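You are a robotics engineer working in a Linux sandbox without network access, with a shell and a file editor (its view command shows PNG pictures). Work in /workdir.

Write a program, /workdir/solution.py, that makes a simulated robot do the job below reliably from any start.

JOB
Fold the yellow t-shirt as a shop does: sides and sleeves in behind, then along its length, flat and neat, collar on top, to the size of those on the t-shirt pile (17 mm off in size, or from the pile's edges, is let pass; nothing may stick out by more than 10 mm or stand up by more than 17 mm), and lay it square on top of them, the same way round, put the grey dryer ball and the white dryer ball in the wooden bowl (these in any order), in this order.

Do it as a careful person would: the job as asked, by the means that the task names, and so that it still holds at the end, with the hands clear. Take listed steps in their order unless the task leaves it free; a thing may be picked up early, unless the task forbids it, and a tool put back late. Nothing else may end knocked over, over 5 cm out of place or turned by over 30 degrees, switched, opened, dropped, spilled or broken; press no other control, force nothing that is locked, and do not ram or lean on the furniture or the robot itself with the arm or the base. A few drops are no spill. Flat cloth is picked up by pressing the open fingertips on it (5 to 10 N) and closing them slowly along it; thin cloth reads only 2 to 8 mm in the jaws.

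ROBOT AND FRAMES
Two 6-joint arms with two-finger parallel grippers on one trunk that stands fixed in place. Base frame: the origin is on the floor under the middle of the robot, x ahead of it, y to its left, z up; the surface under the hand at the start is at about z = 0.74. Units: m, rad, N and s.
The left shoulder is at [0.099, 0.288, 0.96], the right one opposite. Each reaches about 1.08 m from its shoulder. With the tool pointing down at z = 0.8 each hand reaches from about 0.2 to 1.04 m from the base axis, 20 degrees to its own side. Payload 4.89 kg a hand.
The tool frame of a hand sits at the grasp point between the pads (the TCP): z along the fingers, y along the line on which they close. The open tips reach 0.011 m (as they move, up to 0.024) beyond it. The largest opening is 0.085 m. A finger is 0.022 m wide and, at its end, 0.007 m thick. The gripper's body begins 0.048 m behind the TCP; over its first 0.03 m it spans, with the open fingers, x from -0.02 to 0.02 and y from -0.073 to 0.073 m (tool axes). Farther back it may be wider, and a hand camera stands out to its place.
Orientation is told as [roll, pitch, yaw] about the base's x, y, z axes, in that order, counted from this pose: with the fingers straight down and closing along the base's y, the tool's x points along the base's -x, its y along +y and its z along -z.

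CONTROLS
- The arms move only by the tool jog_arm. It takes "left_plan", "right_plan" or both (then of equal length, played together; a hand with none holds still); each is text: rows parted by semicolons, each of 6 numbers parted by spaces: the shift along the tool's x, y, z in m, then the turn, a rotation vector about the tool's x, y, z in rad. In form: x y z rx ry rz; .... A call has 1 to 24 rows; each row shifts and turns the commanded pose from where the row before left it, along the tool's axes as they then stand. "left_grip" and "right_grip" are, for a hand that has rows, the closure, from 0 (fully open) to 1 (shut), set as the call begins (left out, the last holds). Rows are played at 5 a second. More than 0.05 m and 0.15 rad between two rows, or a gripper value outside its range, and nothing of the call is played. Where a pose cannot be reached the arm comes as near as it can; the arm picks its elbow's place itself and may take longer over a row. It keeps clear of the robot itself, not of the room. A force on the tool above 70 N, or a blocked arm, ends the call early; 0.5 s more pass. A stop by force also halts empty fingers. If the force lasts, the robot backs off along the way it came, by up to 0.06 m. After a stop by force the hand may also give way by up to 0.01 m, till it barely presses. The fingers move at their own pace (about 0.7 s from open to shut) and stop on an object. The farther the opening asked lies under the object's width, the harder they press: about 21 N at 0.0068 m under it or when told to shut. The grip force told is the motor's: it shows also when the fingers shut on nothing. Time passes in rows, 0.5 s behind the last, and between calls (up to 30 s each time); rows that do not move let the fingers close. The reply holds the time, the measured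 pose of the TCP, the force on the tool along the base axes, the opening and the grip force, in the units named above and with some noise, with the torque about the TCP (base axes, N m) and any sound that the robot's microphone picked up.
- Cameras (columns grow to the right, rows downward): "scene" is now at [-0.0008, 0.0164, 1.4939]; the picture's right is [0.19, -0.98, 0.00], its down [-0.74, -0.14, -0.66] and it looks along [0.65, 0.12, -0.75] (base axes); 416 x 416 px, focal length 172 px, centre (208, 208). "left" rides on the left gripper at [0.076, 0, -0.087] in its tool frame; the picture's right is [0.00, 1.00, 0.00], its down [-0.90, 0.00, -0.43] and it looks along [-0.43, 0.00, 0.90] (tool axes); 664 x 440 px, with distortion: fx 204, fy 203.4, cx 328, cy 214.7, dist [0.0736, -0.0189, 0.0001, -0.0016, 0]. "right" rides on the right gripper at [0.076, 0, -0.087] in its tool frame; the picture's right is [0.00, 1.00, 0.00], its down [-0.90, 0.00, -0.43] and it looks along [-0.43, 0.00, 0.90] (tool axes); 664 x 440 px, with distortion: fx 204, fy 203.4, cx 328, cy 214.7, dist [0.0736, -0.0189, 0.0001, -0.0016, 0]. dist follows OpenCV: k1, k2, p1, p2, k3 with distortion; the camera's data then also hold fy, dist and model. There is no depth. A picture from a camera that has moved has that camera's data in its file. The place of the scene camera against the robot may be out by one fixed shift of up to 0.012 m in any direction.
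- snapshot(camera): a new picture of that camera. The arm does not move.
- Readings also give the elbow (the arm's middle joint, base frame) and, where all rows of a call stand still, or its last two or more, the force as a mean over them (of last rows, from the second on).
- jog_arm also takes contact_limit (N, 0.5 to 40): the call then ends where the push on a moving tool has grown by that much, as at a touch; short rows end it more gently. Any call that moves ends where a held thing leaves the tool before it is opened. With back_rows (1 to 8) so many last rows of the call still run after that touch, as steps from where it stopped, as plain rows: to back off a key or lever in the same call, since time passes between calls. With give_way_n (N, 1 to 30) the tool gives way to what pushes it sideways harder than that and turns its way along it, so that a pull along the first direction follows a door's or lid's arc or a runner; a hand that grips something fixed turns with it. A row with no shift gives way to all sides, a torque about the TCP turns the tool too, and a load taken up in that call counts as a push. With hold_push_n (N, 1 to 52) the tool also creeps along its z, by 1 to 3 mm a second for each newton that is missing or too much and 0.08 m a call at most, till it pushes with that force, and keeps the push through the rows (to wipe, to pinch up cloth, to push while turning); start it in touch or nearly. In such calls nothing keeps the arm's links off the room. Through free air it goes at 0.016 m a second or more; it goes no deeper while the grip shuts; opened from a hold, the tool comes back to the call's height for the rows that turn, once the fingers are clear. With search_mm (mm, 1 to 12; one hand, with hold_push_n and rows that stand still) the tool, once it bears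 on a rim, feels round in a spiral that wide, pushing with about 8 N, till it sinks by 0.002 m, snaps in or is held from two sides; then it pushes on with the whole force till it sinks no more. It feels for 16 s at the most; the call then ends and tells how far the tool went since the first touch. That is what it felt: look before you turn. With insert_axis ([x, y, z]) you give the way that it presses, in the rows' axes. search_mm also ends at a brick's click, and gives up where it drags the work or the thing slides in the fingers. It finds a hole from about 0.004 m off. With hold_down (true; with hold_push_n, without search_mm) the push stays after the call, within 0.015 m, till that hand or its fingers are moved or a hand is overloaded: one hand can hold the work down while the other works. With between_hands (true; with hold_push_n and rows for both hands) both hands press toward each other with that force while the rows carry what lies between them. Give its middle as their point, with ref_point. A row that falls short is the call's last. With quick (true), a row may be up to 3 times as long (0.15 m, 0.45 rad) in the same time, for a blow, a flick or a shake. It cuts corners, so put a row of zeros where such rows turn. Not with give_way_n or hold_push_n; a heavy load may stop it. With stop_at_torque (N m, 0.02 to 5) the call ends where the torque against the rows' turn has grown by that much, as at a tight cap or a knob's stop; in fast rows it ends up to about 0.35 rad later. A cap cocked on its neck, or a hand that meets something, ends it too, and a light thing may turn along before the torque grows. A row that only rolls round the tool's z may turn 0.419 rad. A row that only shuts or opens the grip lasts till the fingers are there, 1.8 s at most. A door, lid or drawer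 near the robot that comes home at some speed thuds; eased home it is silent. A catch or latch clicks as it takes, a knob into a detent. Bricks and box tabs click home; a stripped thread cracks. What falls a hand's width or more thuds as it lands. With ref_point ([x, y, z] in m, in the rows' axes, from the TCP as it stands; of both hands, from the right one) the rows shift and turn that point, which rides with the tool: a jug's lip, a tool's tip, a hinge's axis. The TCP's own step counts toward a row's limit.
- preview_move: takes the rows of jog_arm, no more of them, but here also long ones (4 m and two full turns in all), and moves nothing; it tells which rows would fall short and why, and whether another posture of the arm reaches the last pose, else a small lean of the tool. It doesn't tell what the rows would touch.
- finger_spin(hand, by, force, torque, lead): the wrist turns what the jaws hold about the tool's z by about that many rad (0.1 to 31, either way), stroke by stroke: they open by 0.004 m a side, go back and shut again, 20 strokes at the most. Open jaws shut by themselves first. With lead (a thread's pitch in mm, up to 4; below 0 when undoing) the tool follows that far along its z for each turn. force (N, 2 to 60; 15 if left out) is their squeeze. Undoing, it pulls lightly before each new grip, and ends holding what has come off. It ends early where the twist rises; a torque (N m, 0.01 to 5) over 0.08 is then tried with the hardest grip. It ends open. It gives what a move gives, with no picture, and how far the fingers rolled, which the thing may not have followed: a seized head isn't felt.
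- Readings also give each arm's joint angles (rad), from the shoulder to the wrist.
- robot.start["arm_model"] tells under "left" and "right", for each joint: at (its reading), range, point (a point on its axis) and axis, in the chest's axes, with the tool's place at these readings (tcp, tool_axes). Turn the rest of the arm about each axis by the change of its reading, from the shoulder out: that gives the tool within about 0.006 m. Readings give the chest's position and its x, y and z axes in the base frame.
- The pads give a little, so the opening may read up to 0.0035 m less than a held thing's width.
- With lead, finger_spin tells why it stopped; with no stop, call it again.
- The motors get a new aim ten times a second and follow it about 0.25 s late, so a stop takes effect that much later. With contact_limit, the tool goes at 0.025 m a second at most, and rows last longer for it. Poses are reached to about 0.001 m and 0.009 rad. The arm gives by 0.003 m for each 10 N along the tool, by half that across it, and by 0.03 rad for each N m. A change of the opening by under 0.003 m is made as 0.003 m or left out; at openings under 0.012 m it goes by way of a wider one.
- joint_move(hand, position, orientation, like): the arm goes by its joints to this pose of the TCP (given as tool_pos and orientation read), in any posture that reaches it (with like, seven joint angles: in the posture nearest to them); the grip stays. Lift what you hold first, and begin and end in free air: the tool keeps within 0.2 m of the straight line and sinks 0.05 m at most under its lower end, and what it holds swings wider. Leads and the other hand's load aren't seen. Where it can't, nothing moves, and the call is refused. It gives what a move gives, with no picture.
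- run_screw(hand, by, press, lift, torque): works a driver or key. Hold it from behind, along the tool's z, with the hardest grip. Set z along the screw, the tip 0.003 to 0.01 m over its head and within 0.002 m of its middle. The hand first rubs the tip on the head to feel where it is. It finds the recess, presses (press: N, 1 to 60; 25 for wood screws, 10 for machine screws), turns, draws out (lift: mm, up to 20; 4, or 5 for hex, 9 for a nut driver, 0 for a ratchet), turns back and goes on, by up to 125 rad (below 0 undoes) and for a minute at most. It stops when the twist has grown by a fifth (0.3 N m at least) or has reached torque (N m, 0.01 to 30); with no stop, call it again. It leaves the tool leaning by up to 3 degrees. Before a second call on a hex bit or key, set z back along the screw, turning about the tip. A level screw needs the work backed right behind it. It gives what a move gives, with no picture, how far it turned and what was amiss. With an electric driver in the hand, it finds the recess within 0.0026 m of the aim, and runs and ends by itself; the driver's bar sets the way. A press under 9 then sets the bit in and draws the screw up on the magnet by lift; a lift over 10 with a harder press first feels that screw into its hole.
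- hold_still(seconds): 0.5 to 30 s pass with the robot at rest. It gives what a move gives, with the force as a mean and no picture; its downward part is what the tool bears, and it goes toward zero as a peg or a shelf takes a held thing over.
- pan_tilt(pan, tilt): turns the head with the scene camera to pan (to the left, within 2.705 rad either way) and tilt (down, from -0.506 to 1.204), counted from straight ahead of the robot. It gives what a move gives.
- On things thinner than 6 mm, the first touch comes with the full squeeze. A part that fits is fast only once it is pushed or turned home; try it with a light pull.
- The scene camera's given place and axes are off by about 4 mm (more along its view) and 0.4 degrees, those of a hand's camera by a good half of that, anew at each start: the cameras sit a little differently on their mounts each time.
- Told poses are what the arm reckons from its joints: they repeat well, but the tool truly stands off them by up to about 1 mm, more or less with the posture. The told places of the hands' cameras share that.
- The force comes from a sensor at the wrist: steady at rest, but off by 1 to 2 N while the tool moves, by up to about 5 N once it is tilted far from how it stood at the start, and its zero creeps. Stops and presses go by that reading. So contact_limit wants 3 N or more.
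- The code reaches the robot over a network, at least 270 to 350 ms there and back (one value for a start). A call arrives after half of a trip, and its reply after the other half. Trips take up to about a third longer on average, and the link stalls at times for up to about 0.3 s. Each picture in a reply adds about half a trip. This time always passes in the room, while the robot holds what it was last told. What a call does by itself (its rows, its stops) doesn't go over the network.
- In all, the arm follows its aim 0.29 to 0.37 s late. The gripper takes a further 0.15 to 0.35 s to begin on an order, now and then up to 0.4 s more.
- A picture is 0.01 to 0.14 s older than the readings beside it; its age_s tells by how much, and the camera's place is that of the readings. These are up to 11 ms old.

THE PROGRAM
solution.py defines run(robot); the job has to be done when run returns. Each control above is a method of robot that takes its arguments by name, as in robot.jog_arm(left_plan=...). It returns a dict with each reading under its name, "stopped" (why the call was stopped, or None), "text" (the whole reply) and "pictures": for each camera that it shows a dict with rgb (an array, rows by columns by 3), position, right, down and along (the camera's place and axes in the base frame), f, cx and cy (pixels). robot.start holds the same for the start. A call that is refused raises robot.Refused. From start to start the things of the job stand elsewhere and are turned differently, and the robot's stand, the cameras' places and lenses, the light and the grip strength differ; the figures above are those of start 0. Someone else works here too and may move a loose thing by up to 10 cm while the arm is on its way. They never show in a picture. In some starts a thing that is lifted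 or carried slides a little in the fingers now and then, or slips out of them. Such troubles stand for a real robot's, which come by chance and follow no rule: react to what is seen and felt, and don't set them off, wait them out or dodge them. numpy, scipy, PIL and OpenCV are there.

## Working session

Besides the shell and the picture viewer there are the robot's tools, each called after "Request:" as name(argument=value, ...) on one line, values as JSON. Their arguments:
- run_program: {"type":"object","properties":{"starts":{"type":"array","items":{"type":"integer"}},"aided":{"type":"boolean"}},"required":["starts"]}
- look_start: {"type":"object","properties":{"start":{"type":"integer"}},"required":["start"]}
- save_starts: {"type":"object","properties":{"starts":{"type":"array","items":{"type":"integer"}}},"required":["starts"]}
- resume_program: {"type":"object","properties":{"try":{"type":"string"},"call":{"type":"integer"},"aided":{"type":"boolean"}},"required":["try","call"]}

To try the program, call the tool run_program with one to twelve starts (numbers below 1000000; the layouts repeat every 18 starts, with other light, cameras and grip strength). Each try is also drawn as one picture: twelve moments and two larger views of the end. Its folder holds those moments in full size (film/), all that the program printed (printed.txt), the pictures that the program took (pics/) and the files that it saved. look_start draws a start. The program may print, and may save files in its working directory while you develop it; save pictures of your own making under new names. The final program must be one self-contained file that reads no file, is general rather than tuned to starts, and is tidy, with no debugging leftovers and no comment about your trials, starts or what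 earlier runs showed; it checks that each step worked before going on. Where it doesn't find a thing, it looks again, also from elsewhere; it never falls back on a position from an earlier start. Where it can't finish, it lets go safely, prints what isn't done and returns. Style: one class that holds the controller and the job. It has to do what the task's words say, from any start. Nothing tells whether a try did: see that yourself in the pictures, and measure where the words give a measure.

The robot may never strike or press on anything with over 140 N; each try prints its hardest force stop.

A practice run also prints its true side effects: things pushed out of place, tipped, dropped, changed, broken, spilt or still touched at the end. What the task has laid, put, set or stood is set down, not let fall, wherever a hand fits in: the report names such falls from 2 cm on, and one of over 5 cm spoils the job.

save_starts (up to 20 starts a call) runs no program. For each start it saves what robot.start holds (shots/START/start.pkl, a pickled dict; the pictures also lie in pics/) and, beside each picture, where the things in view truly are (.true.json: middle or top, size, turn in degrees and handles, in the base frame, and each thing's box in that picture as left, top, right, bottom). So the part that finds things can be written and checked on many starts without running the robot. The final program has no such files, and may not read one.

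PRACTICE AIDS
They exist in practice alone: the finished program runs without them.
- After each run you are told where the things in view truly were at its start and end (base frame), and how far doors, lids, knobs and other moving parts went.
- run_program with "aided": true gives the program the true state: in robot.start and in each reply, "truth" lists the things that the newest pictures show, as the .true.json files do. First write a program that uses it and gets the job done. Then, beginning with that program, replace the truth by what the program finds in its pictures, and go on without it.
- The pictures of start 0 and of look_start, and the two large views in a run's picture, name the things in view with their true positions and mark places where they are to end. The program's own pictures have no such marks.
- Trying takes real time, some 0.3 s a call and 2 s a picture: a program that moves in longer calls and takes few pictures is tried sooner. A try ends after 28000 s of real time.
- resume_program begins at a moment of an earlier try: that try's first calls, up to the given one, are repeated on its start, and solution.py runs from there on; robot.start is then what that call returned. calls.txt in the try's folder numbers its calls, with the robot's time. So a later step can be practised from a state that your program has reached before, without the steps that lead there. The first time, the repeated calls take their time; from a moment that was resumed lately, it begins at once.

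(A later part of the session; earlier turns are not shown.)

```bash
cd /workdir; cat src/d_spread.py src/e_fold.py
```

```text
    # ---- Making room ----

    def slide(self, name, goal, strokes, opening):
        """Slide a thing to a goal along the first of some strokes that a hand can follow.

        A stroke's points are: place, height, the line between the fingers, lean, length of a row.
        """
        thing = self.things.pop(name)
        try:
            for stroke, hand, flip in itertools.product(strokes, HANDS[::-1] if name == 'pile' else HANDS, (0, 1)):
                turn = wrapped(angle_of(stroke[0][2]) + (flip - 0.5) * np.pi)
                legs = [Leg({hand: np.r_[place, self.table + height, turn + wrapped(angle_of(line) - angle_of(stroke[0][2])), lean]},
                            step, opening, 0, True) for place, height, line, lean, step in stroke]
                start = {other: self.parked(other, [thing.middle, goal.middle]) for other in HANDS} | legs[0].goals
                planned = self.plan(legs[1:], start)[0]
                if planned and self.reach(hand, start[hand], opening):
                    self.play(planned)
                    thing = thing._replace(middle=goal.middle, axis=goal.axis)
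                    return
            raise Halted('the %s is out of reach' % name)
        finally:
            self.things[name] = thing

    def push_pile(self, goal):
        """Push the pile sideways, with the open fingertips against its lowest shirt."""
        pile = self.things['pile']
        side = np.sign(left_of(pile.axis) @ (goal.middle - pile.middle))
        line = [(pile, 0.03, 0.1, 0.1), (pile, 0.03, 0.004, 0.03), (goal, 0.0, 0.004, 0.015),
                (goal, 0.03, 0.006, 0.03), (goal, 0.04, 0.13, 0.04)]
        self.slide('pile', goal, [[(at.middle - side * left_of(at.axis) * (at.half[1] + gap), height, at.axis,
                                    -lean * side * left_of(at.axis), step) for at, gap, height, step in line]
                                  for lean in (0.45, 0.3)], JAW)

    def draw_bowl(self, goal):
        """Draw the empty bowl along the table, with the fingers spread in it, till it is seen at a place."""
        for _ in range(4):
            self.see('bowl', self.bowl_in, 0.1)
            bowl = self.things['bowl']
            if norm(goal - bowl.middle) < 0.02:
                return
            way = unit(goal - bowl.middle)
            line = [(bowl.middle, 0.12, 0.1), (bowl.middle, 0.016, 0.03), (goal + 0.016 * way, 0.016, 0.015),
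                    (goal, 0.016, 0.02), (goal, 0.12, 0.04)]
            self.slide('bowl', bowl._replace(middle=goal), [[(place, height, way, -lean * unit(goal - self.arms['left'].base[:2]), step)
                                                             for place, height, step in line] for lean in (0, 0.2)], BALL_LOOSE)
        raise Halted('the bowl could not be moved')

    def best_work_place(self):
        """Where the middle of the flat shirt's hem is to lie: clear of pile and bowl, and well in reach."""
        (front, right), (_, left) = self.bounds
        near = max(front + 0.03, 0.28)
        places = level_grid((near, right + 0.3), (near + 0.11, left - 0.3), 0.01, 0)[..., :2].reshape(-1, 2)
        points = places[:, None] + np.vstack([self.pattern[::6, ::-1] * [1, share] for share in (1, 0.5, 0)])
        room = np.min([distance_to(self.things[name], points).min(1) for name in ('pile', 'bowl')], 0)
        return places[np.argmax(4 * np.minimum(room, 0.035) - 0.6 * np.abs(places[:, 1]) - places[:, 0])]

    def make_room(self):
        """Choose the work place and clear it. A bowl that crowds it out of the left arm's reach is drawn aside."""
        if self.best_work_place()[1] < -0.2 and self.bowl_home is None:
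            self.bowl_home = self.things['bowl'].middle
            self.draw_bowl(np.array([self.bowl_home[0], self.bounds[1, 1] - 0.13]))
        self.hem = self.best_work_place()
        work_place = Thing(self.hem + 0.24 * AHEAD, AHEAD, np.array([0.26, 0.23]), 0.05, self.table)
        for name in BALLS:
            if distance_to(work_place, self.things[name].middle) < BALL_RADIUS:
                self.move_ball(name, self.hands_for(name)[:1], [work_place])

    # ---- Spreading the shirt ----

    def drag_out(self, shirt):
        """Lift the shirt by a tip of its outline and lay it out long across the work place."""
        corners = self.corners(shirt.edge)[0]
        end, way = np.array([max(self.bounds[0, 0] + 0.18, 0.4), self.hem[1] + 0.3]), unit([-0.12, 1])

        def options():
            for rank, index in enumerate(corners[np.argsort(-(shirt.edge[corners] @ [0.7, -0.7]))]):
                tip = self.tip_pinch(shirt, index)
                for turn, short in itertools.product((0, 0.5, -0.5, 1.0, -1.0, 1.57), (0, 0.08)):
                    pinch = tip._replace(across=heading(angle_of(tip.across) + turn))
                    stations = self.lay_stations([pinch.point], [end - short * way], way, 0.42, 0.04, 0.0)
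                    stations[0] = stations[0]._replace(height=0.08)
                    stations[1] = stations[1]._replace(points=[pinch.point], height=0.36)
                    stations[-1] = stations[-1]._replace(height=0.015)
                    yield 10 * rank + 2 * abs(turn), [pinch], stations + self.leave_stations(stations[-1], way, 0.035, 0.02, 0.03)

        return self.best_handling(options()), np.array([end + 0.03 * way, *(end - 0.42 * way + np.outer([0.13, -0.13], AHEAD))])

    def lay_forward(self, pinches, stretch):
        """Lift the shirt at two pinches and lay it out with them at the far side, level with each other."""
        held, length = np.array([pinch.point for pinch in pinches]), 0.31
        apart = np.outer([0.5, -0.5], LEFT) * np.sign(held[0, 1] - held[1, 1]) * (norm(held[0] - held[1]) + stretch)

        def options():
            for rank, (x, drag) in enumerate(itertools.product((length, length - 0.05, length - 0.1), (0.06, 0.0, -0.06))):
                stations = self.lay_stations(held, self.hem + x * AHEAD + apart, AHEAD, length, drag)
                yield 1.5 * rank, pinches, stations + self.leave_stations(stations[-1], AHEAD, 0.03, 0.025, 0.02)

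        return self.best_handling(options()), self.hem + [[-0.03, 0.2], [-0.03, -0.2], [0.33, 0.25], [0.33, -0.25]]

    def lay_by_ends(self, shirt):
        first = shirt.edge[:, 1].argmax()
        ends = first, norm(shirt.edge - shirt.edge[first]).argmax()
        return self.lay_forward([self.tip_pinch(shirt, index) for index in ends], 0.01)

    def lay_by_sleeves(self, shirt, side):
        """Lay the shirt out by the sleeve that lies open and the tip of its outline opposite to it."""
        sleeve = norm(shirt.edge - shirt.place([side * (CUFF_TOP[0] + 0.01), CUFF_TOP[1] + 0.005])).argmin()
        opposite = np.argmax(shirt.edge @ unit(shirt.place([-side * 0.2, 0.3]) - shirt.place([side * 0.2, 0.33])))
        pinches = [self.tip_pinch(shirt, index) for index in (sleeve, opposite)]
        across = left_of(unit(pinches[0].point - pinches[1].point))
        return self.lay_forward([pinch._replace(across=across) for pinch in pinches], 0.015)

    def lay_by_hem(self, shirt, turn_over):
        """Lift the shirt by the corners of its hem and lay it out, collar ahead if the wrists can turn so far."""
        pinches = []
        for side in (1, -1):
            out = side * shirt.across
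            point = self.edge_along(shirt, shirt.place([side * 0.136, 0.02]), out) - 0.02 * out
            pinches.append(Pinch(self.edge_along(shirt, point, -shirt.along) + 0.016 * shirt.along, shirt.along))
        held, face = np.array([pinch.point for pinch in pinches]), -1 if turn_over else 1
        span = np.clip(2 * HEM[0] - 0.038, norm(held[0] - held[1]), norm(held[0] - held[1]) + 0.015)
        ways = [(AHEAD, self.hem)] + [(side * LEFT, self.hem + [0.22, -side * 0.22]) for side in (1, -1)]

        def options():
            for rank, (along, hem) in enumerate(ways):
                if face * shirt.along @ along < -0.45:
                    continue
                ends = hem + 0.016 * along - np.outer([0.5, -0.5], left_of(along)) * face * span
                for drag in (0.06, 0.03, 0.0, -0.03):
                    stations = self.lay_stations(held, ends, -along, 0.43, drag)
                    yield 30 * bool(rank) - 60 * drag, pinches, stations + self.leave_stations(stations[-1], -along)

        return self.best_handling(options()), self.hem + self.pattern[::8, ::-1]

    def spread(self, expected):
        """Lay the shirt out again and again till it lies flat, front up and collar ahead."""
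        done = []
        for _ in range(16):
            shirt = self.fit_pattern(self.see_shirt(expected))
            hem, neck, sleeves = ([self.shows(shirt, (side * v, u), radius) for side in (1, -1)]
                                  for v, u, radius in ((*HEM, 0.08), (*NECK_POINT, 0.05), (0.2, 0.31, 0.09)))
            flat = shirt.score > 0.9 and shirt.area > 0.125
            self.note('fit %.2f hem %.2f neck %.2f sleeves %s area %.3f print %d along %.0f' % (shirt.score, min(hem), min(neck), np.round(sleeves, 2), shirt.area, shirt.shows_print, np.degrees(angle_of(shirt.along))))
            neat = min(hem + neck) > (0.5 if done[-2:] == ['hem'] * 2 else 0.72)
            if flat and neat and shirt.shows_print and shirt.along @ AHEAD > 0.96:
                return shirt
            steps = {}
            if (flat or shirt.score > 0.6 and min(hem) > 0.7) and done[-4:] != ['hem'] * 4:
                steps['hem'] = lambda: self.lay_by_hem(shirt, flat and not shirt.shows_print)
            if shirt.score > 0.5 and shirt.area > 0.07 and max(sleeves) > 0.85 and done[-2:] != ['sleeves'] * 2:
                steps['sleeves'] = lambda: self.lay_by_sleeves(shirt, (1, -1)[np.argmax(sleeves)])
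            if done[-1:] == ['drag']:
                steps['ends'] = lambda: self.lay_by_ends(shirt)
            steps['drag'] = lambda: self.drag_out(shirt)
            for name, step in steps.items():
                handling, expected = step()
                self.note(name, handling and handling.cost)
                if handling:
                    break
            else:
                raise Halted('the shirt is out of reach')
            if self.handle(handling):
                done.append(name)
            else:
                expected = np.vstack([expected, shirt.edge[::8]])
        raise Halted('the shirt could not be spread flat')

    # ---- Folding ----

    @staticmethod
    def side_line(shirt, ends, out):
        """A line moved onto the straight edge of the outline near it, and how far the outline strays from it."""
        along, length = unit(ends[1] - ends[0]), norm(ends[1] - ends[0])
        run, off = np.array([along, out]) @ (shirt.edge - ends[0]).T
        near = (run > 0.02) & (run < length - 0.02) & (np.abs(off) < 0.06) & (shirt.normals @ out > 0.5)
        if near.sum() < 70:
            raise Halted('a side of the shirt is not folded in')
        weights = np.ones(near.sum())
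        for _ in range(6):
            line = np.polyfit(run[near], off[near], 1, w=weights)
            weights = 1 / np.hypot(1, (off[near] - np.polyval(line, run[near])) / 0.003)
        return ends + np.outer(np.polyval(line, [0, length]), out), (off - np.polyval(line, run)).max()

    def fold_side(self, shirt, line, out, lift):
        """Lift the shirt along a line till its side hangs free, and lay it down over that side."""
        V = self.V
        along = unit(line[1] - line[0])
        held = np.array([self.edge_along(shirt, line[0], -along) + 0.014 * along,
                         self.edge_along(shirt, line[1], along) - 0.02 * along])
        taut = held + np.outer([-0.5, 0.5], along) * V['tension']
        ends = taut + V['over'] * out

        def options():
            for rank, tilt in enumerate((V['tilt'], 0.3, 0.0)):
                stations = [Station(held - 0.02 * out, 0.03), Station(taut - 0.09 * out, 0.83 * lift),
                            Station(taut - 0.16 * out, lift, rest=1),
                            Station(ends - 0.05 * out, 0.04, lean=tilt * out, step=0.035),
                            Station(ends, 0.004, lean=tilt * out, step=0.025)]
                yield 2 * rank, [Pinch(point, out) for point in held], stations + self.leave_stations(stations[-1], out, 0.022)

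        handling = self.best_handling(options(), V['gather'])
        if handling is None:
            raise Halted('a side of the shirt is out of reach')
        return self.handle(handling)

    def fold_sides(self, shirt):
        """Fold both sides in behind; returns the outline of the strip and its two edges."""
        V = self.V
        widths = np.array(V['widths'])
        right = shirt.place(np.c_[widths / 2, [0.0, 0.425]])
        across = left_of(unit(right[1] - right[0]))
        rest = shirt.edge[(shirt.edge - right[0]) @ across > 0]
        self.fold_side(shirt, right, -across, V['lifts'][0])
        shirt = self.see_shirt(np.vstack([right, rest]), 0.035)
        right, stray = self.side_line(shirt, right, -across)
        self.note('first fold strays', stray)
        across = left_of(unit(right[1] - right[0]))
        left = right + np.outer(widths, across)
        self.fold_side(shirt, left, across, V['lifts'][1])
        shirt = self.see_shirt(np.vstack([right, left]), 0.04)
        (right, right_stray), (left, left_stray) = self.side_line(shirt, right, -across), self.side_line(shirt, left, across)
        self.note('strip', np.round(norm(right - left), 4), 'strays', right_stray, left_stray)
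        if max(right_stray, left_stray) > 0.025:
            raise Halted('the sides of the shirt are not folded in neatly')
        return shirt, (right + left) / 2

    def plan_fold_onto(self, pile, strip, axis):
        """Plan to lift the strip at its middle, so that it hangs doubled, and to lay it on the pile, collar on top."""
        V = self.V
        along = unit(axis[1] - axis[0])
        run = (strip.edge - axis[0]) @ along
        hem = np.median(run[(strip.normals @ along < -0.8) & (run < 0.1)])
        middle = axis[0] + along * ((hem + run.max()) / 2 + V['shift'])
        outs = np.outer([1, -1], left_of(along))
        held = np.array([self.edge_along(strip, middle + 0.09 * out, out) - 0.016 * out for out in outs])
        ends = (pile.middle - pile.axis * (pile.half[0] - 0.018)
                + np.outer([0.5, -0.5], left_of(pile.axis)) * (norm(held[0] - held[1]) + V['stretch']))

        def options():
            for rank, (tilt, drag) in enumerate(((V['tilt3'], 0.03), (0.2, 0.03), (0.0, 0.03), (0.0, 0.0))):
                stations = self.lay_stations(held, ends, -pile.axis, 0.21, drag, tilt, PILE_HEIGHT)
                stations[:2] = Station(held, 0.04), Station(held, 0.24)
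                stations[5] = stations[5]._replace(height=PILE_HEIGHT + 0.006)
                stations = [station._replace(step=step) for station, step in zip(stations, (0.03, 0.04, 0.04, 0.04, 0.03, 0.02))]
                stations += self.leave_stations(stations[-1], -pile.axis, 0.03, 0.04 if rank < 2 else 0.02, 0.006 if rank < 2 else 0.03)
                for extra, leans in enumerate(((0.3, 0.3), (0.3, 0.6), (0.6, 0.3), (0.1, 0.85), (0.7, 0.0))):
                    yield rank + 0.2 * extra, [Pinch(p, along, lean * out) for p, lean, out in zip(held, leans, outs)], stations

        self.things['pile'] = pile
        return self.best_handling(options(), V['gather3'])

    def fold_onto_pile(self, strip, axis):
        """Fold the strip onto the pile. A pile that only one hand can reach is slid nearer for it, and back."""
        self.see('pile', self.pile_in, 0.17)
        home = self.things['pile']
        near = home._replace(middle=np.array([home.middle[0], axis[:, 1].min() - 2 * PILE_HALF[1] - 0.045]), axis=AHEAD)
        handling = self.plan_fold_onto(home, strip, axis)
        self.note('transfer', handling and handling.cost)
        slide = handling is None and self.plan_fold_onto(near, strip, axis) is not None
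        self.things['pile'] = home
        try:
            if slide:
                self.push_pile(near)
                self.see('pile', self.pile_in, 0.17)
                handling = self.plan_fold_onto(self.things['pile'], strip, axis)
            if not self.handle(handling):
                raise Halted('the shirt could not be taken to the pile')
            self.things['pile'] = self.things['pile']._replace(top=home.top + 0.04)
            return self.misfit_on_pile()
        finally:
            if slide:
                self.push_pile(home)

    def misfit_on_pile(self):
        """By how much the folded shirt is off the pile in size or at an edge."""
        pile = self.things['pile']
        shirt = self.see_shirt(box_corners(pile), 0.05)
        seen = (shirt.edge - pile.middle) @ np.array([pile.axis, left_of(pile.axis)]).T
        beyond = np.array([seen.max(0), -seen.min(0)]) - pile.half
        self.note('beyond far,left / near,right', np.round(beyond, 4).tolist(), 'area', round(shirt.area, 4), 'print', shirt.shows_print)
        return max(np.abs(beyond).max(), np.abs(beyond.sum(0)).max()) if shirt.shows_print else np.inf
```

```bash
cd /workdir; cat src/c_things.py src/f_balls.py src/g_job.py src/y_base.py src/y_exp.py src/z_run.py src/p_probe.py
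```

```text
    # ---- Seeing the table and the things on it ----

    def find_table(self):
        """Find the table's edges, from high above: its top is bluer than all round it."""
        grid = level_grid((0.05, -1.4), (1.1, 1.2), 0.005, self.table)
        ahead = (grid[..., 0] > 0.58) & (np.abs(grid[..., 1] + 0.1) < 0.35)
        for x, y in ((0.45, -0.05), (0.55, -0.15), (0.4, -0.2)):
            wanted = {hand: np.r_[x, y + aside, self.table + 0.5, 0, 0, 0] for hand, aside in zip(HANDS, (0.3, -0.3))}
            if not self.travel(self.settle(wanted, self.aim, JAW)[0], JAW):
                continue
            views = [sample(warmth(picture), picture, grid) for picture in map(self.picture, HANDS)]
            view = np.where(grid[..., 1] > y, *[view - np.nanmedian(view[ahead]) for view in views])
            mask = cv2.morphologyEx(np.uint8(np.abs(view) < 0.11), cv2.MORPH_OPEN, np.ones((7, 7), np.uint8))
            rows = mask.sum(1) > 150
            xs, ys = grid[rows, 0, 0], grid[0, mask[rows].sum(0) > 16, 1]
            if len(xs) > 20:
                self.bounds = np.array([[xs[0] - 0.005, ys[0]], [xs[0] + TABLE_DEPTH - 0.005, ys[-1]]])
                return
        raise Halted('the table is not in sight')

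    def scan(self):
        """Pictures that cover the table, in ever more and closer strips, each with its strip's middle."""
        (front, right), (_, left) = self.bounds
        for count in (2, 3, 4):
            width = (left - right - 0.2) / count
            for middle in np.c_[np.full(count, front + 0.3), left - 0.1 - width * (np.arange(count) + 0.5)]:
                yield self.look(middle + [[1, 1], [1, -1], [-1, -1], [-1, 1]] * np.array([0.27, width / 2])), middle

    def survey(self, names, ball_count):
        """Scan the table till these things and so many loose balls are found; returns the shirt's outline."""
        finders = dict(pile=self.pile_in, bowl=self.bowl_in, shirt=self.shirt_in)
        found, balls = {}, []
        for picture, middle in self.scan():
            for name in names:
                thing = finders[name](picture, middle, 0.5)
                if thing and (name not in found or name == 'shirt' and thing.area > found[name].area):
                    found[name] = thing
            balls += [ball for ball in self.balls_in(picture, middle, 0.45)
                      if all(norm(ball.middle - other.middle) > 0.035 for other in balls)]
            if len(found) == len(names) and len(balls) >= ball_count:
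                shirt = found.pop('shirt', None)
                kept = {name: thing for name, thing in self.things.items() if name not in BALLS}
                self.things = kept | found | dict(zip(BALLS, balls))
                return shirt
        raise Halted('not all things of the job are in sight')

    def patch(self, picture, mask, middle, half, height):
        """The largest patch of a picture's mask, as seen on a level over the table; None if there is none."""
        grid = level_grid(np.subtract(middle, half), np.add(middle, half), CELL, self.table + height)
        view = sample(mask, picture, grid)
        mask = cv2.morphologyEx(np.uint8(view > 0.5), cv2.MORPH_OPEN, np.ones((3, 3), np.uint8))
        loop = max(cv2.findContours(mask, cv2.RETR_EXTERNAL, cv2.CHAIN_APPROX_NONE)[0], key=cv2.contourArea, default=None)
        if loop is None or cv2.contourArea(loop) * CELL ** 2 < 0.004:
            return None
        inside = cv2.drawContours(np.zeros_like(mask), [loop], -1, 1, -1)
        points = grid[loop[:, 0, 1], loop[:, 0, 0], :2]
        edge, normals = resampled(np.mean([np.roll(points, k, 0) for k in range(-2, 3)], 0), 0.003)
        return SimpleNamespace(
            edge=edge, normals=normals, area=inside.sum() * CELL ** 2, middle=grid[inside > 0, :2].mean(0), picture=picture,
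            points=grid[inside > 0], whole=np.isfinite(view[cv2.dilate(inside, np.ones((5, 5), np.uint8)) > 0]).all())

    def warmth_over_table(self, picture):
        """The warmth of a picture's pixels, counted from that of the table's top."""
        field = warmth(picture)
        table = sample(field, picture, level_grid(*self.bounds, 0.01, self.table))
        return field - np.median(table[np.abs(table) < 0.45])

    def pile_in(self, picture, middle, half):
        """The pile with the blue shirt on top, its axis toward the collar, or None."""
        hue = hsv(picture)[0]
        top = self.patch(picture, (hue > 98) & (hue < 120) & (self.warmth_over_table(picture) < -0.33),
                         middle, half, PILE_HEIGHT - 0.006)
        if top is None or not top.whole or not 0.75 < top.area / (4 * PILE_HALF.prod()) < 1.35:
            return None
        _, size, turn = cv2.minAreaRect(np.float32(top.edge))
        axis = heading(np.radians(turn + 90 * (size[1] > size[0])))
        u, v = np.array([axis, left_of(axis)]) @ (top.edge - top.middle).T
        sides = [np.polyfit(u[part], v[part], 1)[0] for part in ((np.abs(u) < 0.075) & (side * v > 0) for side in (1, -1))]
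        waviness = [np.std(u[(np.abs(v) < 0.075) & (side * u > 0)]) for side in (1, -1)]
        axis = heading(angle_of(axis) + np.mean(sides)) * np.sign(waviness[0] - waviness[1])
        axes = np.array([axis, left_of(axis)])
        centre = np.percentile(top.edge @ axes.T, [1, 99], axis=0).mean(0) @ axes
        return Thing(centre, axis, PILE_HALF, 0.0, self.table + PILE_HEIGHT)

    def discs(self, picture, middle, half, height, radius, contrast):
        """Places of round things on the table, clearest first.

        contrast rates the warmth just inside and outside their edge. That is a level circle at this
        height or, where the height is the radius, the edge of a ball, which faces the camera.
        """
        field = self.warmth_over_table(picture)

        def contrasts(centres, band):
            normal = unit(centres - picture['position']) if height == radius else np.tile(UP, (len(centres), 1))
            first = unit(np.cross(normal, [1.0, 0, 0]))
            spokes = ring([0, 0], radius, 16) @ np.stack([first, np.cross(normal, first)], 1)
            inner, outer = (sample(field, picture, centres[:, None] + spokes * size) for size in (1 - band, 1 + band))
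            return np.nan_to_num(contrast(inner, outer), nan=-1.0)

        low, high = np.clip([np.subtract(middle, half), np.add(middle, half)], self.bounds[0], self.bounds[1] - [0.1, 0])
        centres = level_grid(low, high + radius / 4, radius / 4, self.table + height).reshape(-1, 3)
        scores, found = np.sort(contrasts(centres, 0.35), 1)[:, 3], []
        while scores.max() > 0.05 and len(found) < 3:
            centre, score = centres[scores.argmax()], scores.max()
            scores[norm(centres - centre) < 1.5 * radius] = -1
            near = centre + level_grid((-0.4, -0.4), (0.41, 0.41), 0.04, 0).reshape(-1, 3) * radius
            fit = np.clip(contrasts(near, 0.12), 0, 1.5 * score).mean(1)
            found.append(near[fit >= 0.97 * fit.max(), :2].mean(0))
        return found

    def bowl_in(self, picture, middle, half):
        """The bowl, a brown disc far warmer in colour than the table, or None."""
        for place in self.discs(picture, middle, half, BOWL_HEIGHT - 0.004, BOWL_RADIUS, lambda inner, outer: inner - outer - 0.25):
            inside = np.c_[ring(place, 0.057, 16), np.full(16, self.table + BOWL_HEIGHT)]
            if 6 < np.median(sample(hsv(picture)[0], picture, inside[None])) < 19:
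                return Thing(place, AHEAD, np.zeros(2), BOWL_RADIUS + 0.003, self.table + BOWL_HEIGHT + 0.002)
        return None

    def balls_in(self, picture, middle, half, in_bowl=False):
        """The dryer balls on the table or in the bowl: discs of an even colour, a little warmer than the table's."""
        def contrast(inner, outer):
            low, usual, high = np.sort(inner, 1)[:, [3, 8, 12]].T
            ground = np.sort(outer, 1)[:, 8] > 0.6 if in_bowl else np.sort(np.abs(outer), 1)[:, 9] < 0.15
            like = ground & (usual > 0.07) & (usual < 0.55) & (high - low < 0.25)
            return np.where(like[:, None], np.abs(inner - outer) if in_bowl else inner - outer, 0)

        return [Thing(place, AHEAD, np.zeros(2), BALL_RADIUS + 0.004, self.table + 2 * BALL_RADIUS + 0.005)
                for place in self.discs(picture, middle, half, BALL_RADIUS, BALL_RADIUS, contrast)]

    def see(self, name, finder, radius, **how):
        """Look closely at the pile or the bowl, farther round if it is not there, and note where it is."""
        for around in (radius, radius + 0.12):
            picture = self.look(ring(self.things[name].middle, around), **how)
            thing = finder(picture, self.things[name].middle, around + 0.1)
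            if thing:
                self.things[name] = thing
                return picture
        raise Halted('the %s is not where it was' % name)

    # ---- The balls ----

    def ball_poses(self, hand, place, height, opening, across=None):
        """Poses that have a ball at this place and height between the fingertips, best first.

        The fingers close along the given line, or else where they keep farthest from other things.
        """
        yaws = np.arange(-6, 7) * np.pi / 6 if across is None else wrapped(angle_of(across) + np.array([0.5, -0.5]) * np.pi)
        turns, tcp, axes = self.turned_poses(yaws, opening)
        poses = np.c_[np.r_[place, self.table + height] - BALL_DEPTH * axes[:, :, 2] - tcp, turns[:, 3:]]
        fingers = place + 0.05 * np.stack([axes[:, :2, 1], -axes[:, :2, 1]])
        room = np.min([distance_to(thing, fingers).min(0) for thing in self.things.values()], 0)
        cost = norm(poses[:, 4:]) + 2 * np.abs(axes[:, 2, 1]) - 20 * np.minimum(room, 0.03) + 0.05 * np.abs(poses[:, 3] - self.aim[hand][3])
        good = (self.posture(hand, poses, opening)[0] > 0.004) & (self.posture(hand, poses + RAISE, opening)[0] > 0.004)
        good &= norm(poses[:, 4:]) < 0.6
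        return poses[good][np.argsort(cost[good])]

    def reaches(self, hand, name):
        """Whether a hand can handle a ball at the place of a thing."""
        thing = self.things.pop(name)
        poses = self.ball_poses(hand, thing.middle, BALL_RADIUS + BOWL_FLOOR, JAW)
        self.things[name] = thing
        return (norm(poses[:, 4:]) < 0.45).sum() > 10

    def free_spot(self, near, hands, avoid=()):
        """The nearest free place for a ball that these hands reach."""
        spots = level_grid(self.bounds[0] + 0.12, self.bounds[1] - [0.22, 0.2], 0.02, 0)[..., :2].reshape(-1, 2)
        spots = spots[np.min([distance_to(thing, spots) for thing in (*self.things.values(), *avoid)], 0) > 0.07]
        for hand in hands:
            poses = np.c_[spots, np.tile([self.table + 0.12, 0, 0, 0], (len(spots), 1))]
            spots = spots[self.posture(hand, poses, JAW)[0] > (-0.01 if len(hands) == 1 else 0.01)]
        if not len(spots):
            raise Halted('there is no free place for a ball')
        return spots[norm(spots - near).argmin()]

    def pick_ball(self, name, hand):
        """Look at a ball from over it till it is found under the hand, then grip and lift it."""
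        ball = self.things.pop(name)
        try:
            for _ in range(4):
                if not any(self.reach(hand, pose + RAISE, JAW) for pose in self.ball_poses(hand, ball.middle, BALL_RADIUS, JAW)[:8]):
                    raise Halted('a ball is out of reach')
                seen = [seen for seen in self.balls_in(self.picture(hand), ball.middle, 0.13)
                        if all(distance_to(thing, seen.middle) > 0 for thing in self.things.values())]
                if not seen:
                    raise Halted('a ball is not where it was')
                before, ball = ball, min(seen, key=lambda seen: norm(seen.middle - ball.middle))
                if norm(ball.middle - before.middle) < 0.015:
                    break
            self.shift([hand], np.r_[ball.middle - before.middle, -0.6 * RAISE[2]], 0.04, JAW)
            self.shift([hand], [0, 0, -0.4 * RAISE[2]], 0.02, JAW, contact_limit=8)
            self.set_opening(hand, BALL_GRIP)
            self.shift([hand], RAISE[:3], 0.03, BALL_GRIP)
            if not self.holds_ball(hand):
                raise Halted('the fingers missed the ball')
        except Halted:
            self.things[name] = ball
            raise

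    def holds_ball(self, hand):
        return self.opening[hand] == BALL_GRIP and self.reply[hand + '_grip_width'] > BALL_GRIP + 0.003

    def set_opening(self, hand, opening):
        """Open or close the fingers, with the TCP staying where it is."""
        drops = [self.finger_drop(self.frame[hand][1], width) for width in (opening, self.opening[hand])]
        self.shift([hand], [0, 0, drops[1] - drops[0]], 0.03, opening, rest=3)

    def set_ball_down(self, hand, place, floor, across=None):
        """Lower the ball in a hand till it touches down, let go of it and lift the hand."""
        poses = self.ball_poses(hand, place, floor + BALL_RADIUS, BALL_GRIP, across)
        down = next((pose for pose in poses[:8] if self.reach(hand, pose + RAISE, BALL_GRIP)), None)
        if down is None or not self.holds_ball(hand):
            raise Halted('the ball could not be carried to its place')
        self.shift([hand], -0.5 * RAISE[:3], 0.04, BALL_GRIP)
        try:
            self.shift([hand], -0.54 * RAISE[:3], 0.01, BALL_GRIP, contact_limit=4)
        except Halted as touch:
            self.note('touch', round(self.aim[hand][2] - down[2], 4), touch)
        if self.aim[hand][2] < down[2] + 0.02:
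            self.set_opening(hand, BALL_LOOSE)
        self.shift([hand], RAISE[:3], 0.03, self.opening[hand])
        if self.opening[hand] != BALL_LOOSE:
            raise Halted('something is in the way of the ball')

    def move_ball(self, name, hands, avoid=()):
        """Move a ball with the first of these hands to a free place that they all reach."""
        ball = self.things[name]
        spot = self.free_spot(ball.middle, hands, avoid)
        self.pick_ball(name, hands[0])
        self.set_ball_down(hands[0], spot, 0.0)
        self.things[name] = ball._replace(middle=spot)

    def put_ball_in_bowl(self, name, hand):
        """Set a ball down in the bowl, at one side of it, opposite a ball that is there."""
        self.pick_ball(name, hand)
        picture = self.see('bowl', self.bowl_in, 0.085, hands=[hand], opening=BALL_GRIP)
        bowl = self.things.pop('bowl')
        try:
            inside = self.balls_in(picture, bowl.middle, 0.045, True)
            side = unit(bowl.middle - (inside[0].middle if inside else self.arms[hand].base[:2]))
            place = inside[0].middle + 0.052 * side if inside else bowl.middle + 0.024 * side
            offset = np.clip((place - bowl.middle) @ side, 0.018, 0.04)
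            self.note('bowl', bowl.middle, 'inside', [b.middle for b in inside], 'offset', offset)
            self.set_ball_down(hand, bowl.middle + offset * side, BOWL_FLOOR, left_of(side))
        finally:
            self.things['bowl'] = bowl

    def hands_for(self, name):
        """The hands that reach a ball, the nearer one first."""
        hands = [hand for hand in HANDS if self.reaches(hand, name)]
        if not hands:
            raise Halted('a ball is out of reach')
        return sorted(hands, key=lambda hand: norm(self.things[name].middle - self.arms[hand].base[:2]))

    def bring_ball(self, name):
        """Put a ball in the bowl, by way of the table if no one hand reaches both."""
        hand = max(self.hands_for(name), key=lambda hand: self.reaches(hand, 'bowl'))
        if not self.reaches(hand, 'bowl'):
            other = HANDS[hand == 'left']
            self.move_ball(name, [hand, other])
            hand = other
        self.put_ball_in_bowl(name, hand)

    # ---- The job ----

    def let_go(self):
        """Set down whatever a hand still holds, and lift the hands clear."""
        for hand in filter(self.holds_ball, HANDS):
            with contextlib.suppress(Halted):
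                self.set_ball_down(hand, self.free_spot(self.aim[hand][:2], [hand]), 0.0)
        self.put_down()

    def fold_shirt(self):
        """One go at spreading the shirt, folding it and laying it on the pile."""
        shirt = self.survey(['shirt', 'bowl'] + ['pile'] * ('pile' not in self.things), len(BALLS))
        self.make_room()
        misfit = self.fold_onto_pile(*self.fold_sides(self.spread(shirt.edge[::6])))
        if misfit > FIT_LIMIT:
            raise Halted('the shirt does not lie neatly on the pile')

    def fill_bowl(self):
        """One go at putting the balls that are still on the table in the bowl."""
        missing = len(BALLS) - self.balls_in_bowl()
        if missing:
            self.survey([], missing)
            for name in [name for name in BALLS if name in self.things]:
                self.bring_ball(name)
            if self.balls_in_bowl() < len(BALLS):
                raise Halted('a ball is not in the bowl')

    def balls_in_bowl(self):
        picture = self.see('bowl', self.bowl_in, 0.1)
        return len(self.balls_in(picture, self.things['bowl'].middle, 0.05, True))

    def keep_trying(self, step, what, tries):
        """Repeat a step till it has worked; says so if it never has."""
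        for _ in range(tries):
            try:
                step()
                return True
            except (Halted, self.robot.Refused) as reason:
                print('A go at %s ended early: %s.' % (what, reason))
                self.take_measured_poses()
                self.let_go()
        print('Not done: %s.' % what)
        return False

    def park(self):
        rest = {hand: np.r_[0.45, self.arms[hand].base[1] * 0.7, self.table + 0.3, 0, 0, 0] for hand in HANDS}
        if not self.travel(self.settle(rest, self.aim, JAW)[0], JAW):
            raise Halted('there is no way to the resting place')

    def do_job(self):
        if self.keep_trying(self.find_table, 'finding the table', 2):
            self.keep_trying(self.fold_shirt, 'folding the t-shirt onto the pile', 3)
            if self.bowl_home is not None:
                self.keep_trying(lambda: self.draw_bowl(self.bowl_home), 'putting the bowl back', 2)
            if 'bowl' in self.things:
                self.keep_trying(self.fill_bowl, 'putting the balls in the bowl', 5)
        self.keep_trying(self.park, 'taking the hands clear', 2)

import os, re, time
class Spy:
    def __init__(s, robot, out): s.r = robot; s.out = out; s.start = robot.start; s.Refused = robot.Refused; s.n = 0
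    def __getattr__(s, k): return getattr(s.r, k)
    def snapshot(s, camera):
        r = s.r.snapshot(camera=camera); s.last = camera
        print('  PIC#%d' % s.n, camera, file=s.out, flush=True); s.n += 1
        for t in r.get('truth', []):
            if t['name'] == 'yellow t-shirt': print('       shirt top', t['top_z'], 'own', t['own_corners'], 'neck', t['neck'], 'corners', t['corners'], file=s.out, flush=True)
            if 'folded blue' in t['name']: print('      ', t['name'], t['centre'], t['yaw'], file=s.out, flush=True)
            if 'ball' in t['name'] or 'wooden' in t['name']: print('      ', t['name'], t['centre'], file=s.out, flush=True)
        return r
class TimeUp(Exception): pass
class Dev(ShirtJob):
    cap = 1e9
    def note(self, *a): print(*a, file=self.out, flush=True)
    def jog(self, rows, opening, options):
        if self.reply['time_s'] > self.cap: raise TimeUp()
        try: super().jog(rows, opening, options)
        finally:
            L = self.reply
            self.note('[%.0f] t %s n%d o%.3f' % (time.time()-self.t0, L['time_s'], len(next(iter(rows.values()))), opening), (L['stopped'] or '')[:90],
                   *[f"|{h[0]} {np.round(self.aim[h], 3).tolist()} F{L[h+'_wrist_force'][2]} w{L[h+'_grip_width']}" for h in rows], *[l[:200] for l in L['text'].split('\n') if 'short by' in l])
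    def pair(self):
        h = self.robot.last; right = self.frame[h][1][:, 1]
        for d in (0.09, -0.09):
            goal = {h: self.aim[h] + np.r_[d*right, 0, 0, 0]}
            way = self.plan([Leg(goal, 0.1, JAW, 1, True)], self.aim)[0]
            if way:
                self.play(way); self.note('PAIR'); return self.robot.snapshot(camera=h)
    def survey(self, *a):
        r = super().survey(*a); self.note('SURVEY', self.bounds.round(3).tolist(), {k: t.middle.round(3).tolist() for k, t in self.things.items()}); return r
def run(robot):
    out = open('log.txt', 'w'); c = Exp(Spy(robot, out)); c.out = out; c.t0 = time.time()
    try: c.job(int(re.findall(r'\d+', os.getcwd())[-1]))
    except TimeUp: c.note('TIME UP')
    except Exception:
        import traceback; c.note(traceback.format_exc())

class Exp(Dev):
    cap = 290
    def fold_side(self, *a): self.pair(); return super().fold_side(*a)
    def fold_onto_pile(self, *a): self.pair(); return super().fold_onto_pile(*a)
    def misfit_on_pile(self):
        r = super().misfit_on_pile(); self.pair(); return r
    def job(self, start):
        self.V = VARIANTS.get(start, VARIANTS[STARTS[0]]); self.note(self.V)
        self.find_table()
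        try: self.fold_shirt()
        except Halted as e: self.note('HALT', e)
        if self.bowl_home is not None: self.draw_bowl(self.bowl_home)
STARTS = [0, 1, 3, 5, 6, 7, 9, 13, 14, 15, 17, 2]
VARIANTS = {s: dict(over=(0.005, 0.015)[i % 2], lifts=((0.15, 0.15), (0.18, 0.165))[i // 2 % 2], tension=(0.0, 0.008)[i // 4 % 2],
                    tilt=(0.7, 0.35)[(i + i // 2) % 2], gather=(0.04, 0.03)[(i // 2 + i // 4) % 2], widths=((0.189, 0.189), (0.186, 0.176))[i >= 6],
                    shift=0.002, stretch=(0.004, 0.008)[i // 2 % 2], tilt3=(0.55, 0.25)[i % 2], gather3=(0.045, 0.035)[i // 4 % 2]) for i, s in enumerate(STARTS)}


def run(robot):
    ShirtJob(robot).do_job()

class Exp(Dev):
    def job(self, start):
        self.V = dict(shift=0.002, stretch=0.006, tilt3=0.55, gather3=0.045)
        self.find_table()
        self.survey(['shirt', 'bowl', 'pile'], 2)
        self.clear_work_place(self.choose_work_place()); self.note('hem', self.hem)
        self.see('pile', self.pile_in, 0.17); home = self.things['pile']
        if home.middle[1] < -0.6:
            shift = self.hem[1] - PILE_HALF[1] - box_corners(home)[:, 1].max() - 0.03
            self.note('push by', shift)
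            self.push_pile(shift * LEFT); self.see('pile', self.pile_in, 0.17); self.note('PILE', self.things['pile'])
            self.push_pile(home.middle - self.things['pile'].middle); self.see('pile', self.pile_in, 0.17); self.note('PILE', self.things['pile'], home)
        self.keep_trying(self.fill_bowl, 'putting the balls in the bowl', 3)
        self.keep_trying(self.park, 'parking', 2)
```

```bash
cd /workdir; cat mock.py; cat st2.py; cat stages.py; cat endpics.py; cat lastpics.py; cat mont.py
```

```text
import sys, pickle, json, glob, time, numpy as np, cv2
exec(open('solution.py').read()); exec(open('src/x_layouts.py').read())
from ortho import load
from lib import rays
from lastpics import hand_pics
LAY={v[0]:(np.array(k)/1000,)+v[1:] for k,v in LAYOUTS.items()}
FIX={5:(0.667,-0.133,11),13:(0.605,-0.811,2)}
Y=(215,200,70)
class Mock:
    class Refused(Exception): pass
    def __init__(s,n):
        s.start=pickle.load(open(f'shots/{n%18}/start.pkl','rb')); s.t=0
        s.C,s.front,s.yc,bowl,pile,balls=LAY[n%18]; pile=FIX.get(n%18,pile)
        s.bowl=np.array(bowl); s.pile=np.array(pile[:2]); s.pa=heading(np.radians(pile[2])); s.balls=[np.r_[b,0.765] for b in balls]
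        s.pose={h:(np.array(s.start[h+'_tool_pos']),Rotation.from_euler('xyz',s.start[h+'_orientation']).as_matrix()@TOOL_DOWN) for h in HANDS}
        s.w=dict.fromkeys(HANDS,0.085); s.poly=None; s.held={}; s.z=0.745; s.rays={}
    def jog_arm(s,**k):
        n=0; stopped=None
        for h in HANDS:
            if h+'_plan' in k:
                rows=np.array([[float(v) for v in r.split()] for r in k[h+'_plan'].split(';')]); assert n in (0,len(rows)) and len(rows)<=24; n=len(rows)
                f=3 if k.get('quick') else 1
                assert norm(rows[:,:3]).max()<=0.05*f and norm(rows[:,3:]).max()<=0.15*f,(norm(rows[:,:3]).max(),norm(rows[:,3:]).max())
                p,R=s.pose[h]
                if h+'_grip' in k:
                    s.w[h]=max(0.004,0.085*(1-k[h+'_grip'])); s.held.pop(h,None)
                    for i,b in enumerate(s.balls):
                        if norm(b-p)<0.025 and s.w[h]<0.05: s.held[h]=i; s.w[h]=0.048
                for r in rows: p=p+R@r[:3]; R=R@Rotation.from_rotvec(r[3:]).as_matrix()
                s.pose[h]=p,R
                if h in s.held: s.balls[s.held[h]]=p+0.007*R[:,2]
        s.t+=0.2*n+0.9; out=dict(stopped=stopped,text='',time_s=round(s.t,1))
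        for h in HANDS:
            p,R=s.pose[h]; low=p[2]-np.abs(R[2])@ShirtJob.fingertip(s.w[h])
            out.update({h+'_tool_pos':p.tolist(),h+'_orientation':Rotation.from_matrix(R@TOOL_DOWN).as_euler('xyz').tolist(),h+'_wrist_force':[0,0,round(max(0,(0.7425-low)/0.0003),1)],h+'_grip_width':round(s.w[h],4)})
        return out
    def snapshot(s,camera):
        pic=dict(s.start['pictures'][camera]); R0=Rotation.from_euler('xyz',s.start[camera+'_orientation']).as_matrix()@TOOL_DOWN; p,R=s.pose[camera]
        if camera not in s.rays:
            v,u=np.mgrid[:440,:664]; s.rays[camera]=unit(rays({**pic,**{a:np.array(pic[a]) for a in ('right','down','along')}},np.c_[u.ravel(),v.ravel()]))
        o=pic['position']=p+R@R0.T@(np.array(pic['position'])-s.start[camera+'_tool_pos'])
        for a in ('right','down','along'): pic[a]=R@R0.T@np.array(pic[a])
        d=s.rays[camera]@(R@R0.T).T
        at=lambda z:(o+d*((z-o[2])/np.minimum(d[:,2:],-1e-3)))[:,:2]
        im=np.zeros((440*664,3),np.uint8); im[:]=(150,130,110); q=at(0.74)
        im[(q[:,0]>s.front)&(q[:,0]<s.front+0.76)&(np.abs(q[:,1]-s.yc)<0.75)]=(120,135,150)
        q=(at(0.776)-s.pile)@np.array([s.pa,left_of(s.pa)]).T
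        im[(np.abs(q[:,1])<0.0945)&(q[:,0]>-0.1145)&(q[:,0]<0.1145-0.01*(np.abs(q[:,1])<0.04))]=(60,80,160)
        im[norm(at(0.782)-s.bowl)<0.071]=(170,115,65)
        for i,b in enumerate(s.balls): im[norm(np.cross(d,b-o))<0.025]=((140,138,140),(215,212,212))[i]
        im=im.reshape(440,664,3)
        for poly,col in s.poly:
            cv2.fillPoly(im,[np.int32(project(pic,np.c_[poly,np.full(len(poly),s.z)])*8)],col,cv2.LINE_AA,3)
        pic['rgb']=im; s.t+=0.6; s.last=camera
        return dict(pictures={camera:pic})
class M(Exp):
    def real(s,k,run='010',start=55):
        pic=load(hand_pics(f'runs/{run}_start{start}')[k]); th,s.things=s.things,{}; e=s.shirt_in(pic,np.array([0.45,0.15])).edge; s.things=th; return e
    def put(s,e,red=None): s.robot.r.poly=[(e,Y)]+([(red+0.025*heading(np.arange(12)*np.pi/6),(220,60,60))] if red is not None else [])
    def drag_out(s,sh):
        r=super().drag_out(sh); e=s.real(1,start=30); e=e[e[:,1]<0.44]; e=e-e[e[:,1].argmax()]; s.put(e@[heading(0.12),left_of(heading(0.12))]+r[1][0]); return r
    def lay_by_ends(s,sh):
        r=super().lay_by_ends(sh); s.put(s.real(2)-[0.62,0.03]+s.hem+[0.31,0]); return r
    def lay_by_sleeves(s,sh,side):
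        r=super().lay_by_sleeves(sh,side); s.put(s.real(3)-[0.62,0.03]+s.hem+[0.33,0]); return r
    def lay_by_hem(s,sh,t):
        r=super().lay_by_hem(sh,t); e=s.real(4); s.put((e-[0.735,0.06])*[-1,1]+s.hem,s.hem+[0.28,0]); return r
    def fold_side(s,sh,line,out,*a):
        r=super().fold_side(sh,line,out,*a); P=s.robot.r.poly; e=P[0][0]; P[0]=(e-np.maximum((e-line[0])@out,0)[:,None]*out,Y); return r
    def push_pile(s,goal):
        super().push_pile(goal); s.robot.r.pile=goal.middle; s.robot.r.pa=heading(angle_of(goal.axis)+0.11)
    def slide(s,name,goal,*a):
        super().slide(name,goal,*a)
        if name=='bowl': s.robot.r.bowl=goal.middle
    def best_handling(s,*a):
        t=time.process_time(); h=super().best_handling(*a)
        s.notes.append('%s%.2f/%.1fs'%(''.join(x[0] for x in h.hands),h.cost,time.process_time()-t) if h else 'FAIL/%.1fs'%(time.process_time()-t)); return h
    def misfit_on_pile(s):
        s.put(box_corners(s.things['pile']),s.things['pile'].middle); s.robot.r.z=0.797; return super().misfit_on_pile()
def one(n):
    out=open(f'v/mock{n}.txt','w'); m=Mock(n); c=M(Spy(m,out)); c.out=out; c.notes=[]; c.t0=time.time(); t=time.process_time()
    e=c.real(0); c.put(e-e.mean(0)+m.C); err=''
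    try: c.job(n)
    except Exception:
        import traceback; err=traceback.format_exc()[-700:]
    return ' '.join(map(str,(n,getattr(c,'hem',np.zeros(2)).round(2),'t %.0f cpu %.0f pics %d'%(m.t,time.process_time()-t,c.robot.n),*c.notes,'balls',np.round([norm(b[:2]-m.bowl) for b in m.balls],3),err)))
if __name__=='__main__':
    from multiprocessing import Pool
    for r in Pool(2).imap(one,eval(sys.argv[-1])): print(r,flush=True)
import sys
from stereo import *
# st2.py RUN starts stages res cols : stage = index of PAIR in log
def pairs(d):
    L=open(d+'/log.txt').read().split('\n'); out=[]
    for i,l in enumerate(L):
        if l=='PAIR': out.append(int(re.findall(r'PIC#(\d+)',L[i+1])[0])-1)
    return out
def pile_at(d,k):
    t=open(d+'/log.txt').read(); t=t[:t.index('PIC#%d '%(k+1))]
    m=re.findall(r'folded blue t-shirt \[([^\]]*)\] (\S+)',t)[-1]
    return np.array(eval(m[0]))[:2],np.radians(float(m[1])+90)
import stereo
if __name__=='__main__':
    run=sys.argv[1]; ims=[];L=[]
    for s in eval(sys.argv[2]):
        d=f'runs/{run}_start{s}'; P=pairs(d)
        for st in eval(sys.argv[3]):
            k=P[st]; stereo.pile_of=lambda d:pile_at(d,k)
            ims+=list(show(d,k,st>=3,float(sys.argv[4]))); L+=['%d stage %d'%(s,st),'0..40mm']
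    mont(ims,'v/a.png',cols=int(sys.argv[5]),labels=L)
import sys
from lastpics import *
run=sys.argv[1]; ks=eval(sys.argv[2]); D=dirs(run)
if len(sys.argv)>3: D=[f'runs/{run}_start{s}' for s in eval(sys.argv[3])]
res=float(sys.argv[4]) if len(sys.argv)>4 else 0.0022
ims=[];L=[]
for d in D:
    H=hand_pics(d)
    for k in ks:
        ims.append(crop(H[k],0.29,res) if k<len(H) else np.zeros((10,10,3),np.uint8)); L.append(d[14:]+' #%d'%k)
mont(ims,'v/a.png',cols=len(ks)*max(1,6//len(ks)),labels=L)
import sys
from lastpics import *
run=sys.argv[1]; S=eval(sys.argv[2]); ks=eval(sys.argv[3]); half=float(sys.argv[4]); res=float(sys.argv[5]); ims=[];L=[]
for s in S:
    H=hand_pics(f'runs/{run}_start{s}')
    for k in ks: ims.append(crop(H[k],half,res)); L.append('%d #%d'%(s,k%len(H)))
mont(ims,'v/a.png',cols=int(sys.argv[6]),labels=L)
import sys,glob,re
from ortho import *; from mont import mont
def dirs(run): return sorted(glob.glob(f'runs/{run}_*'),key=lambda d:int(re.findall(r'\d+',d)[-1]))
def hand_pics(d): return sorted(p for p in glob.glob(d+'/pics/*.png') if 'scene' not in p and '/000_' not in p)
def crop(path,half=0.3,res=0.0015):
    pic=load(path); m=yellow(pic['rgb'])
    if m.sum()<10: return np.zeros((int(2*half/res),)*2+(3,),np.uint8)
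    v,u=np.nonzero(m); P=on_plane(pic,np.c_[u,v][::7],0.745); c=(P.max(0)+P.min(0))/2
    return ortho(pic,c[0]-half,c[0]+half,c[1]-half,c[1]+half,res,0.745)
if __name__=='__main__':
    k=int(sys.argv[2]); D=dirs(sys.argv[1])
    mont([crop(hand_pics(d)[k]) for d in D],'v/a.png',cols=4,labels=[d[5:] for d in D])
import sys
from PIL import Image, ImageDraw
def mont(files, out, cols=3, crop=None, scale=1.0, labels=None):
    ims=[]
    for i,f in enumerate(files):
        im=Image.open(f).convert('RGB') if isinstance(f,str) else Image.fromarray(f)
        if crop: im=im.crop(crop)
        if scale!=1: im=im.resize((int(im.width*scale),int(im.height*scale)),Image.LANCZOS)
        lab=labels[i] if labels else (f.replace('runs/','').replace('pics/','').replace('.png','') if isinstance(f,str) else '')
        d=ImageDraw.Draw(im); d.rectangle((0,0,6*len(lab)+2,11),fill=(0,0,0)); d.text((1,0),lab,fill=(255,255,255))
        ims.append(im)
    w=max(i.width for i in ims);h=max(i.height for i in ims)
    cols=min(cols,len(ims))
    W=Image.new('RGB',(w*cols,h*((len(ims)+cols-1)//cols)))
    for i,im in enumerate(ims): W.paste(im,(w*(i%cols),h*(i//cols)))
    W.save(out)
if __name__=='__main__':
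    a=sys.argv[1:]; kw={}
    while '=' in a[0]:
        k,v=a.pop(0).split('='); kw[k]=eval(v)
    mont(a,'v/a.png',**kw)
```

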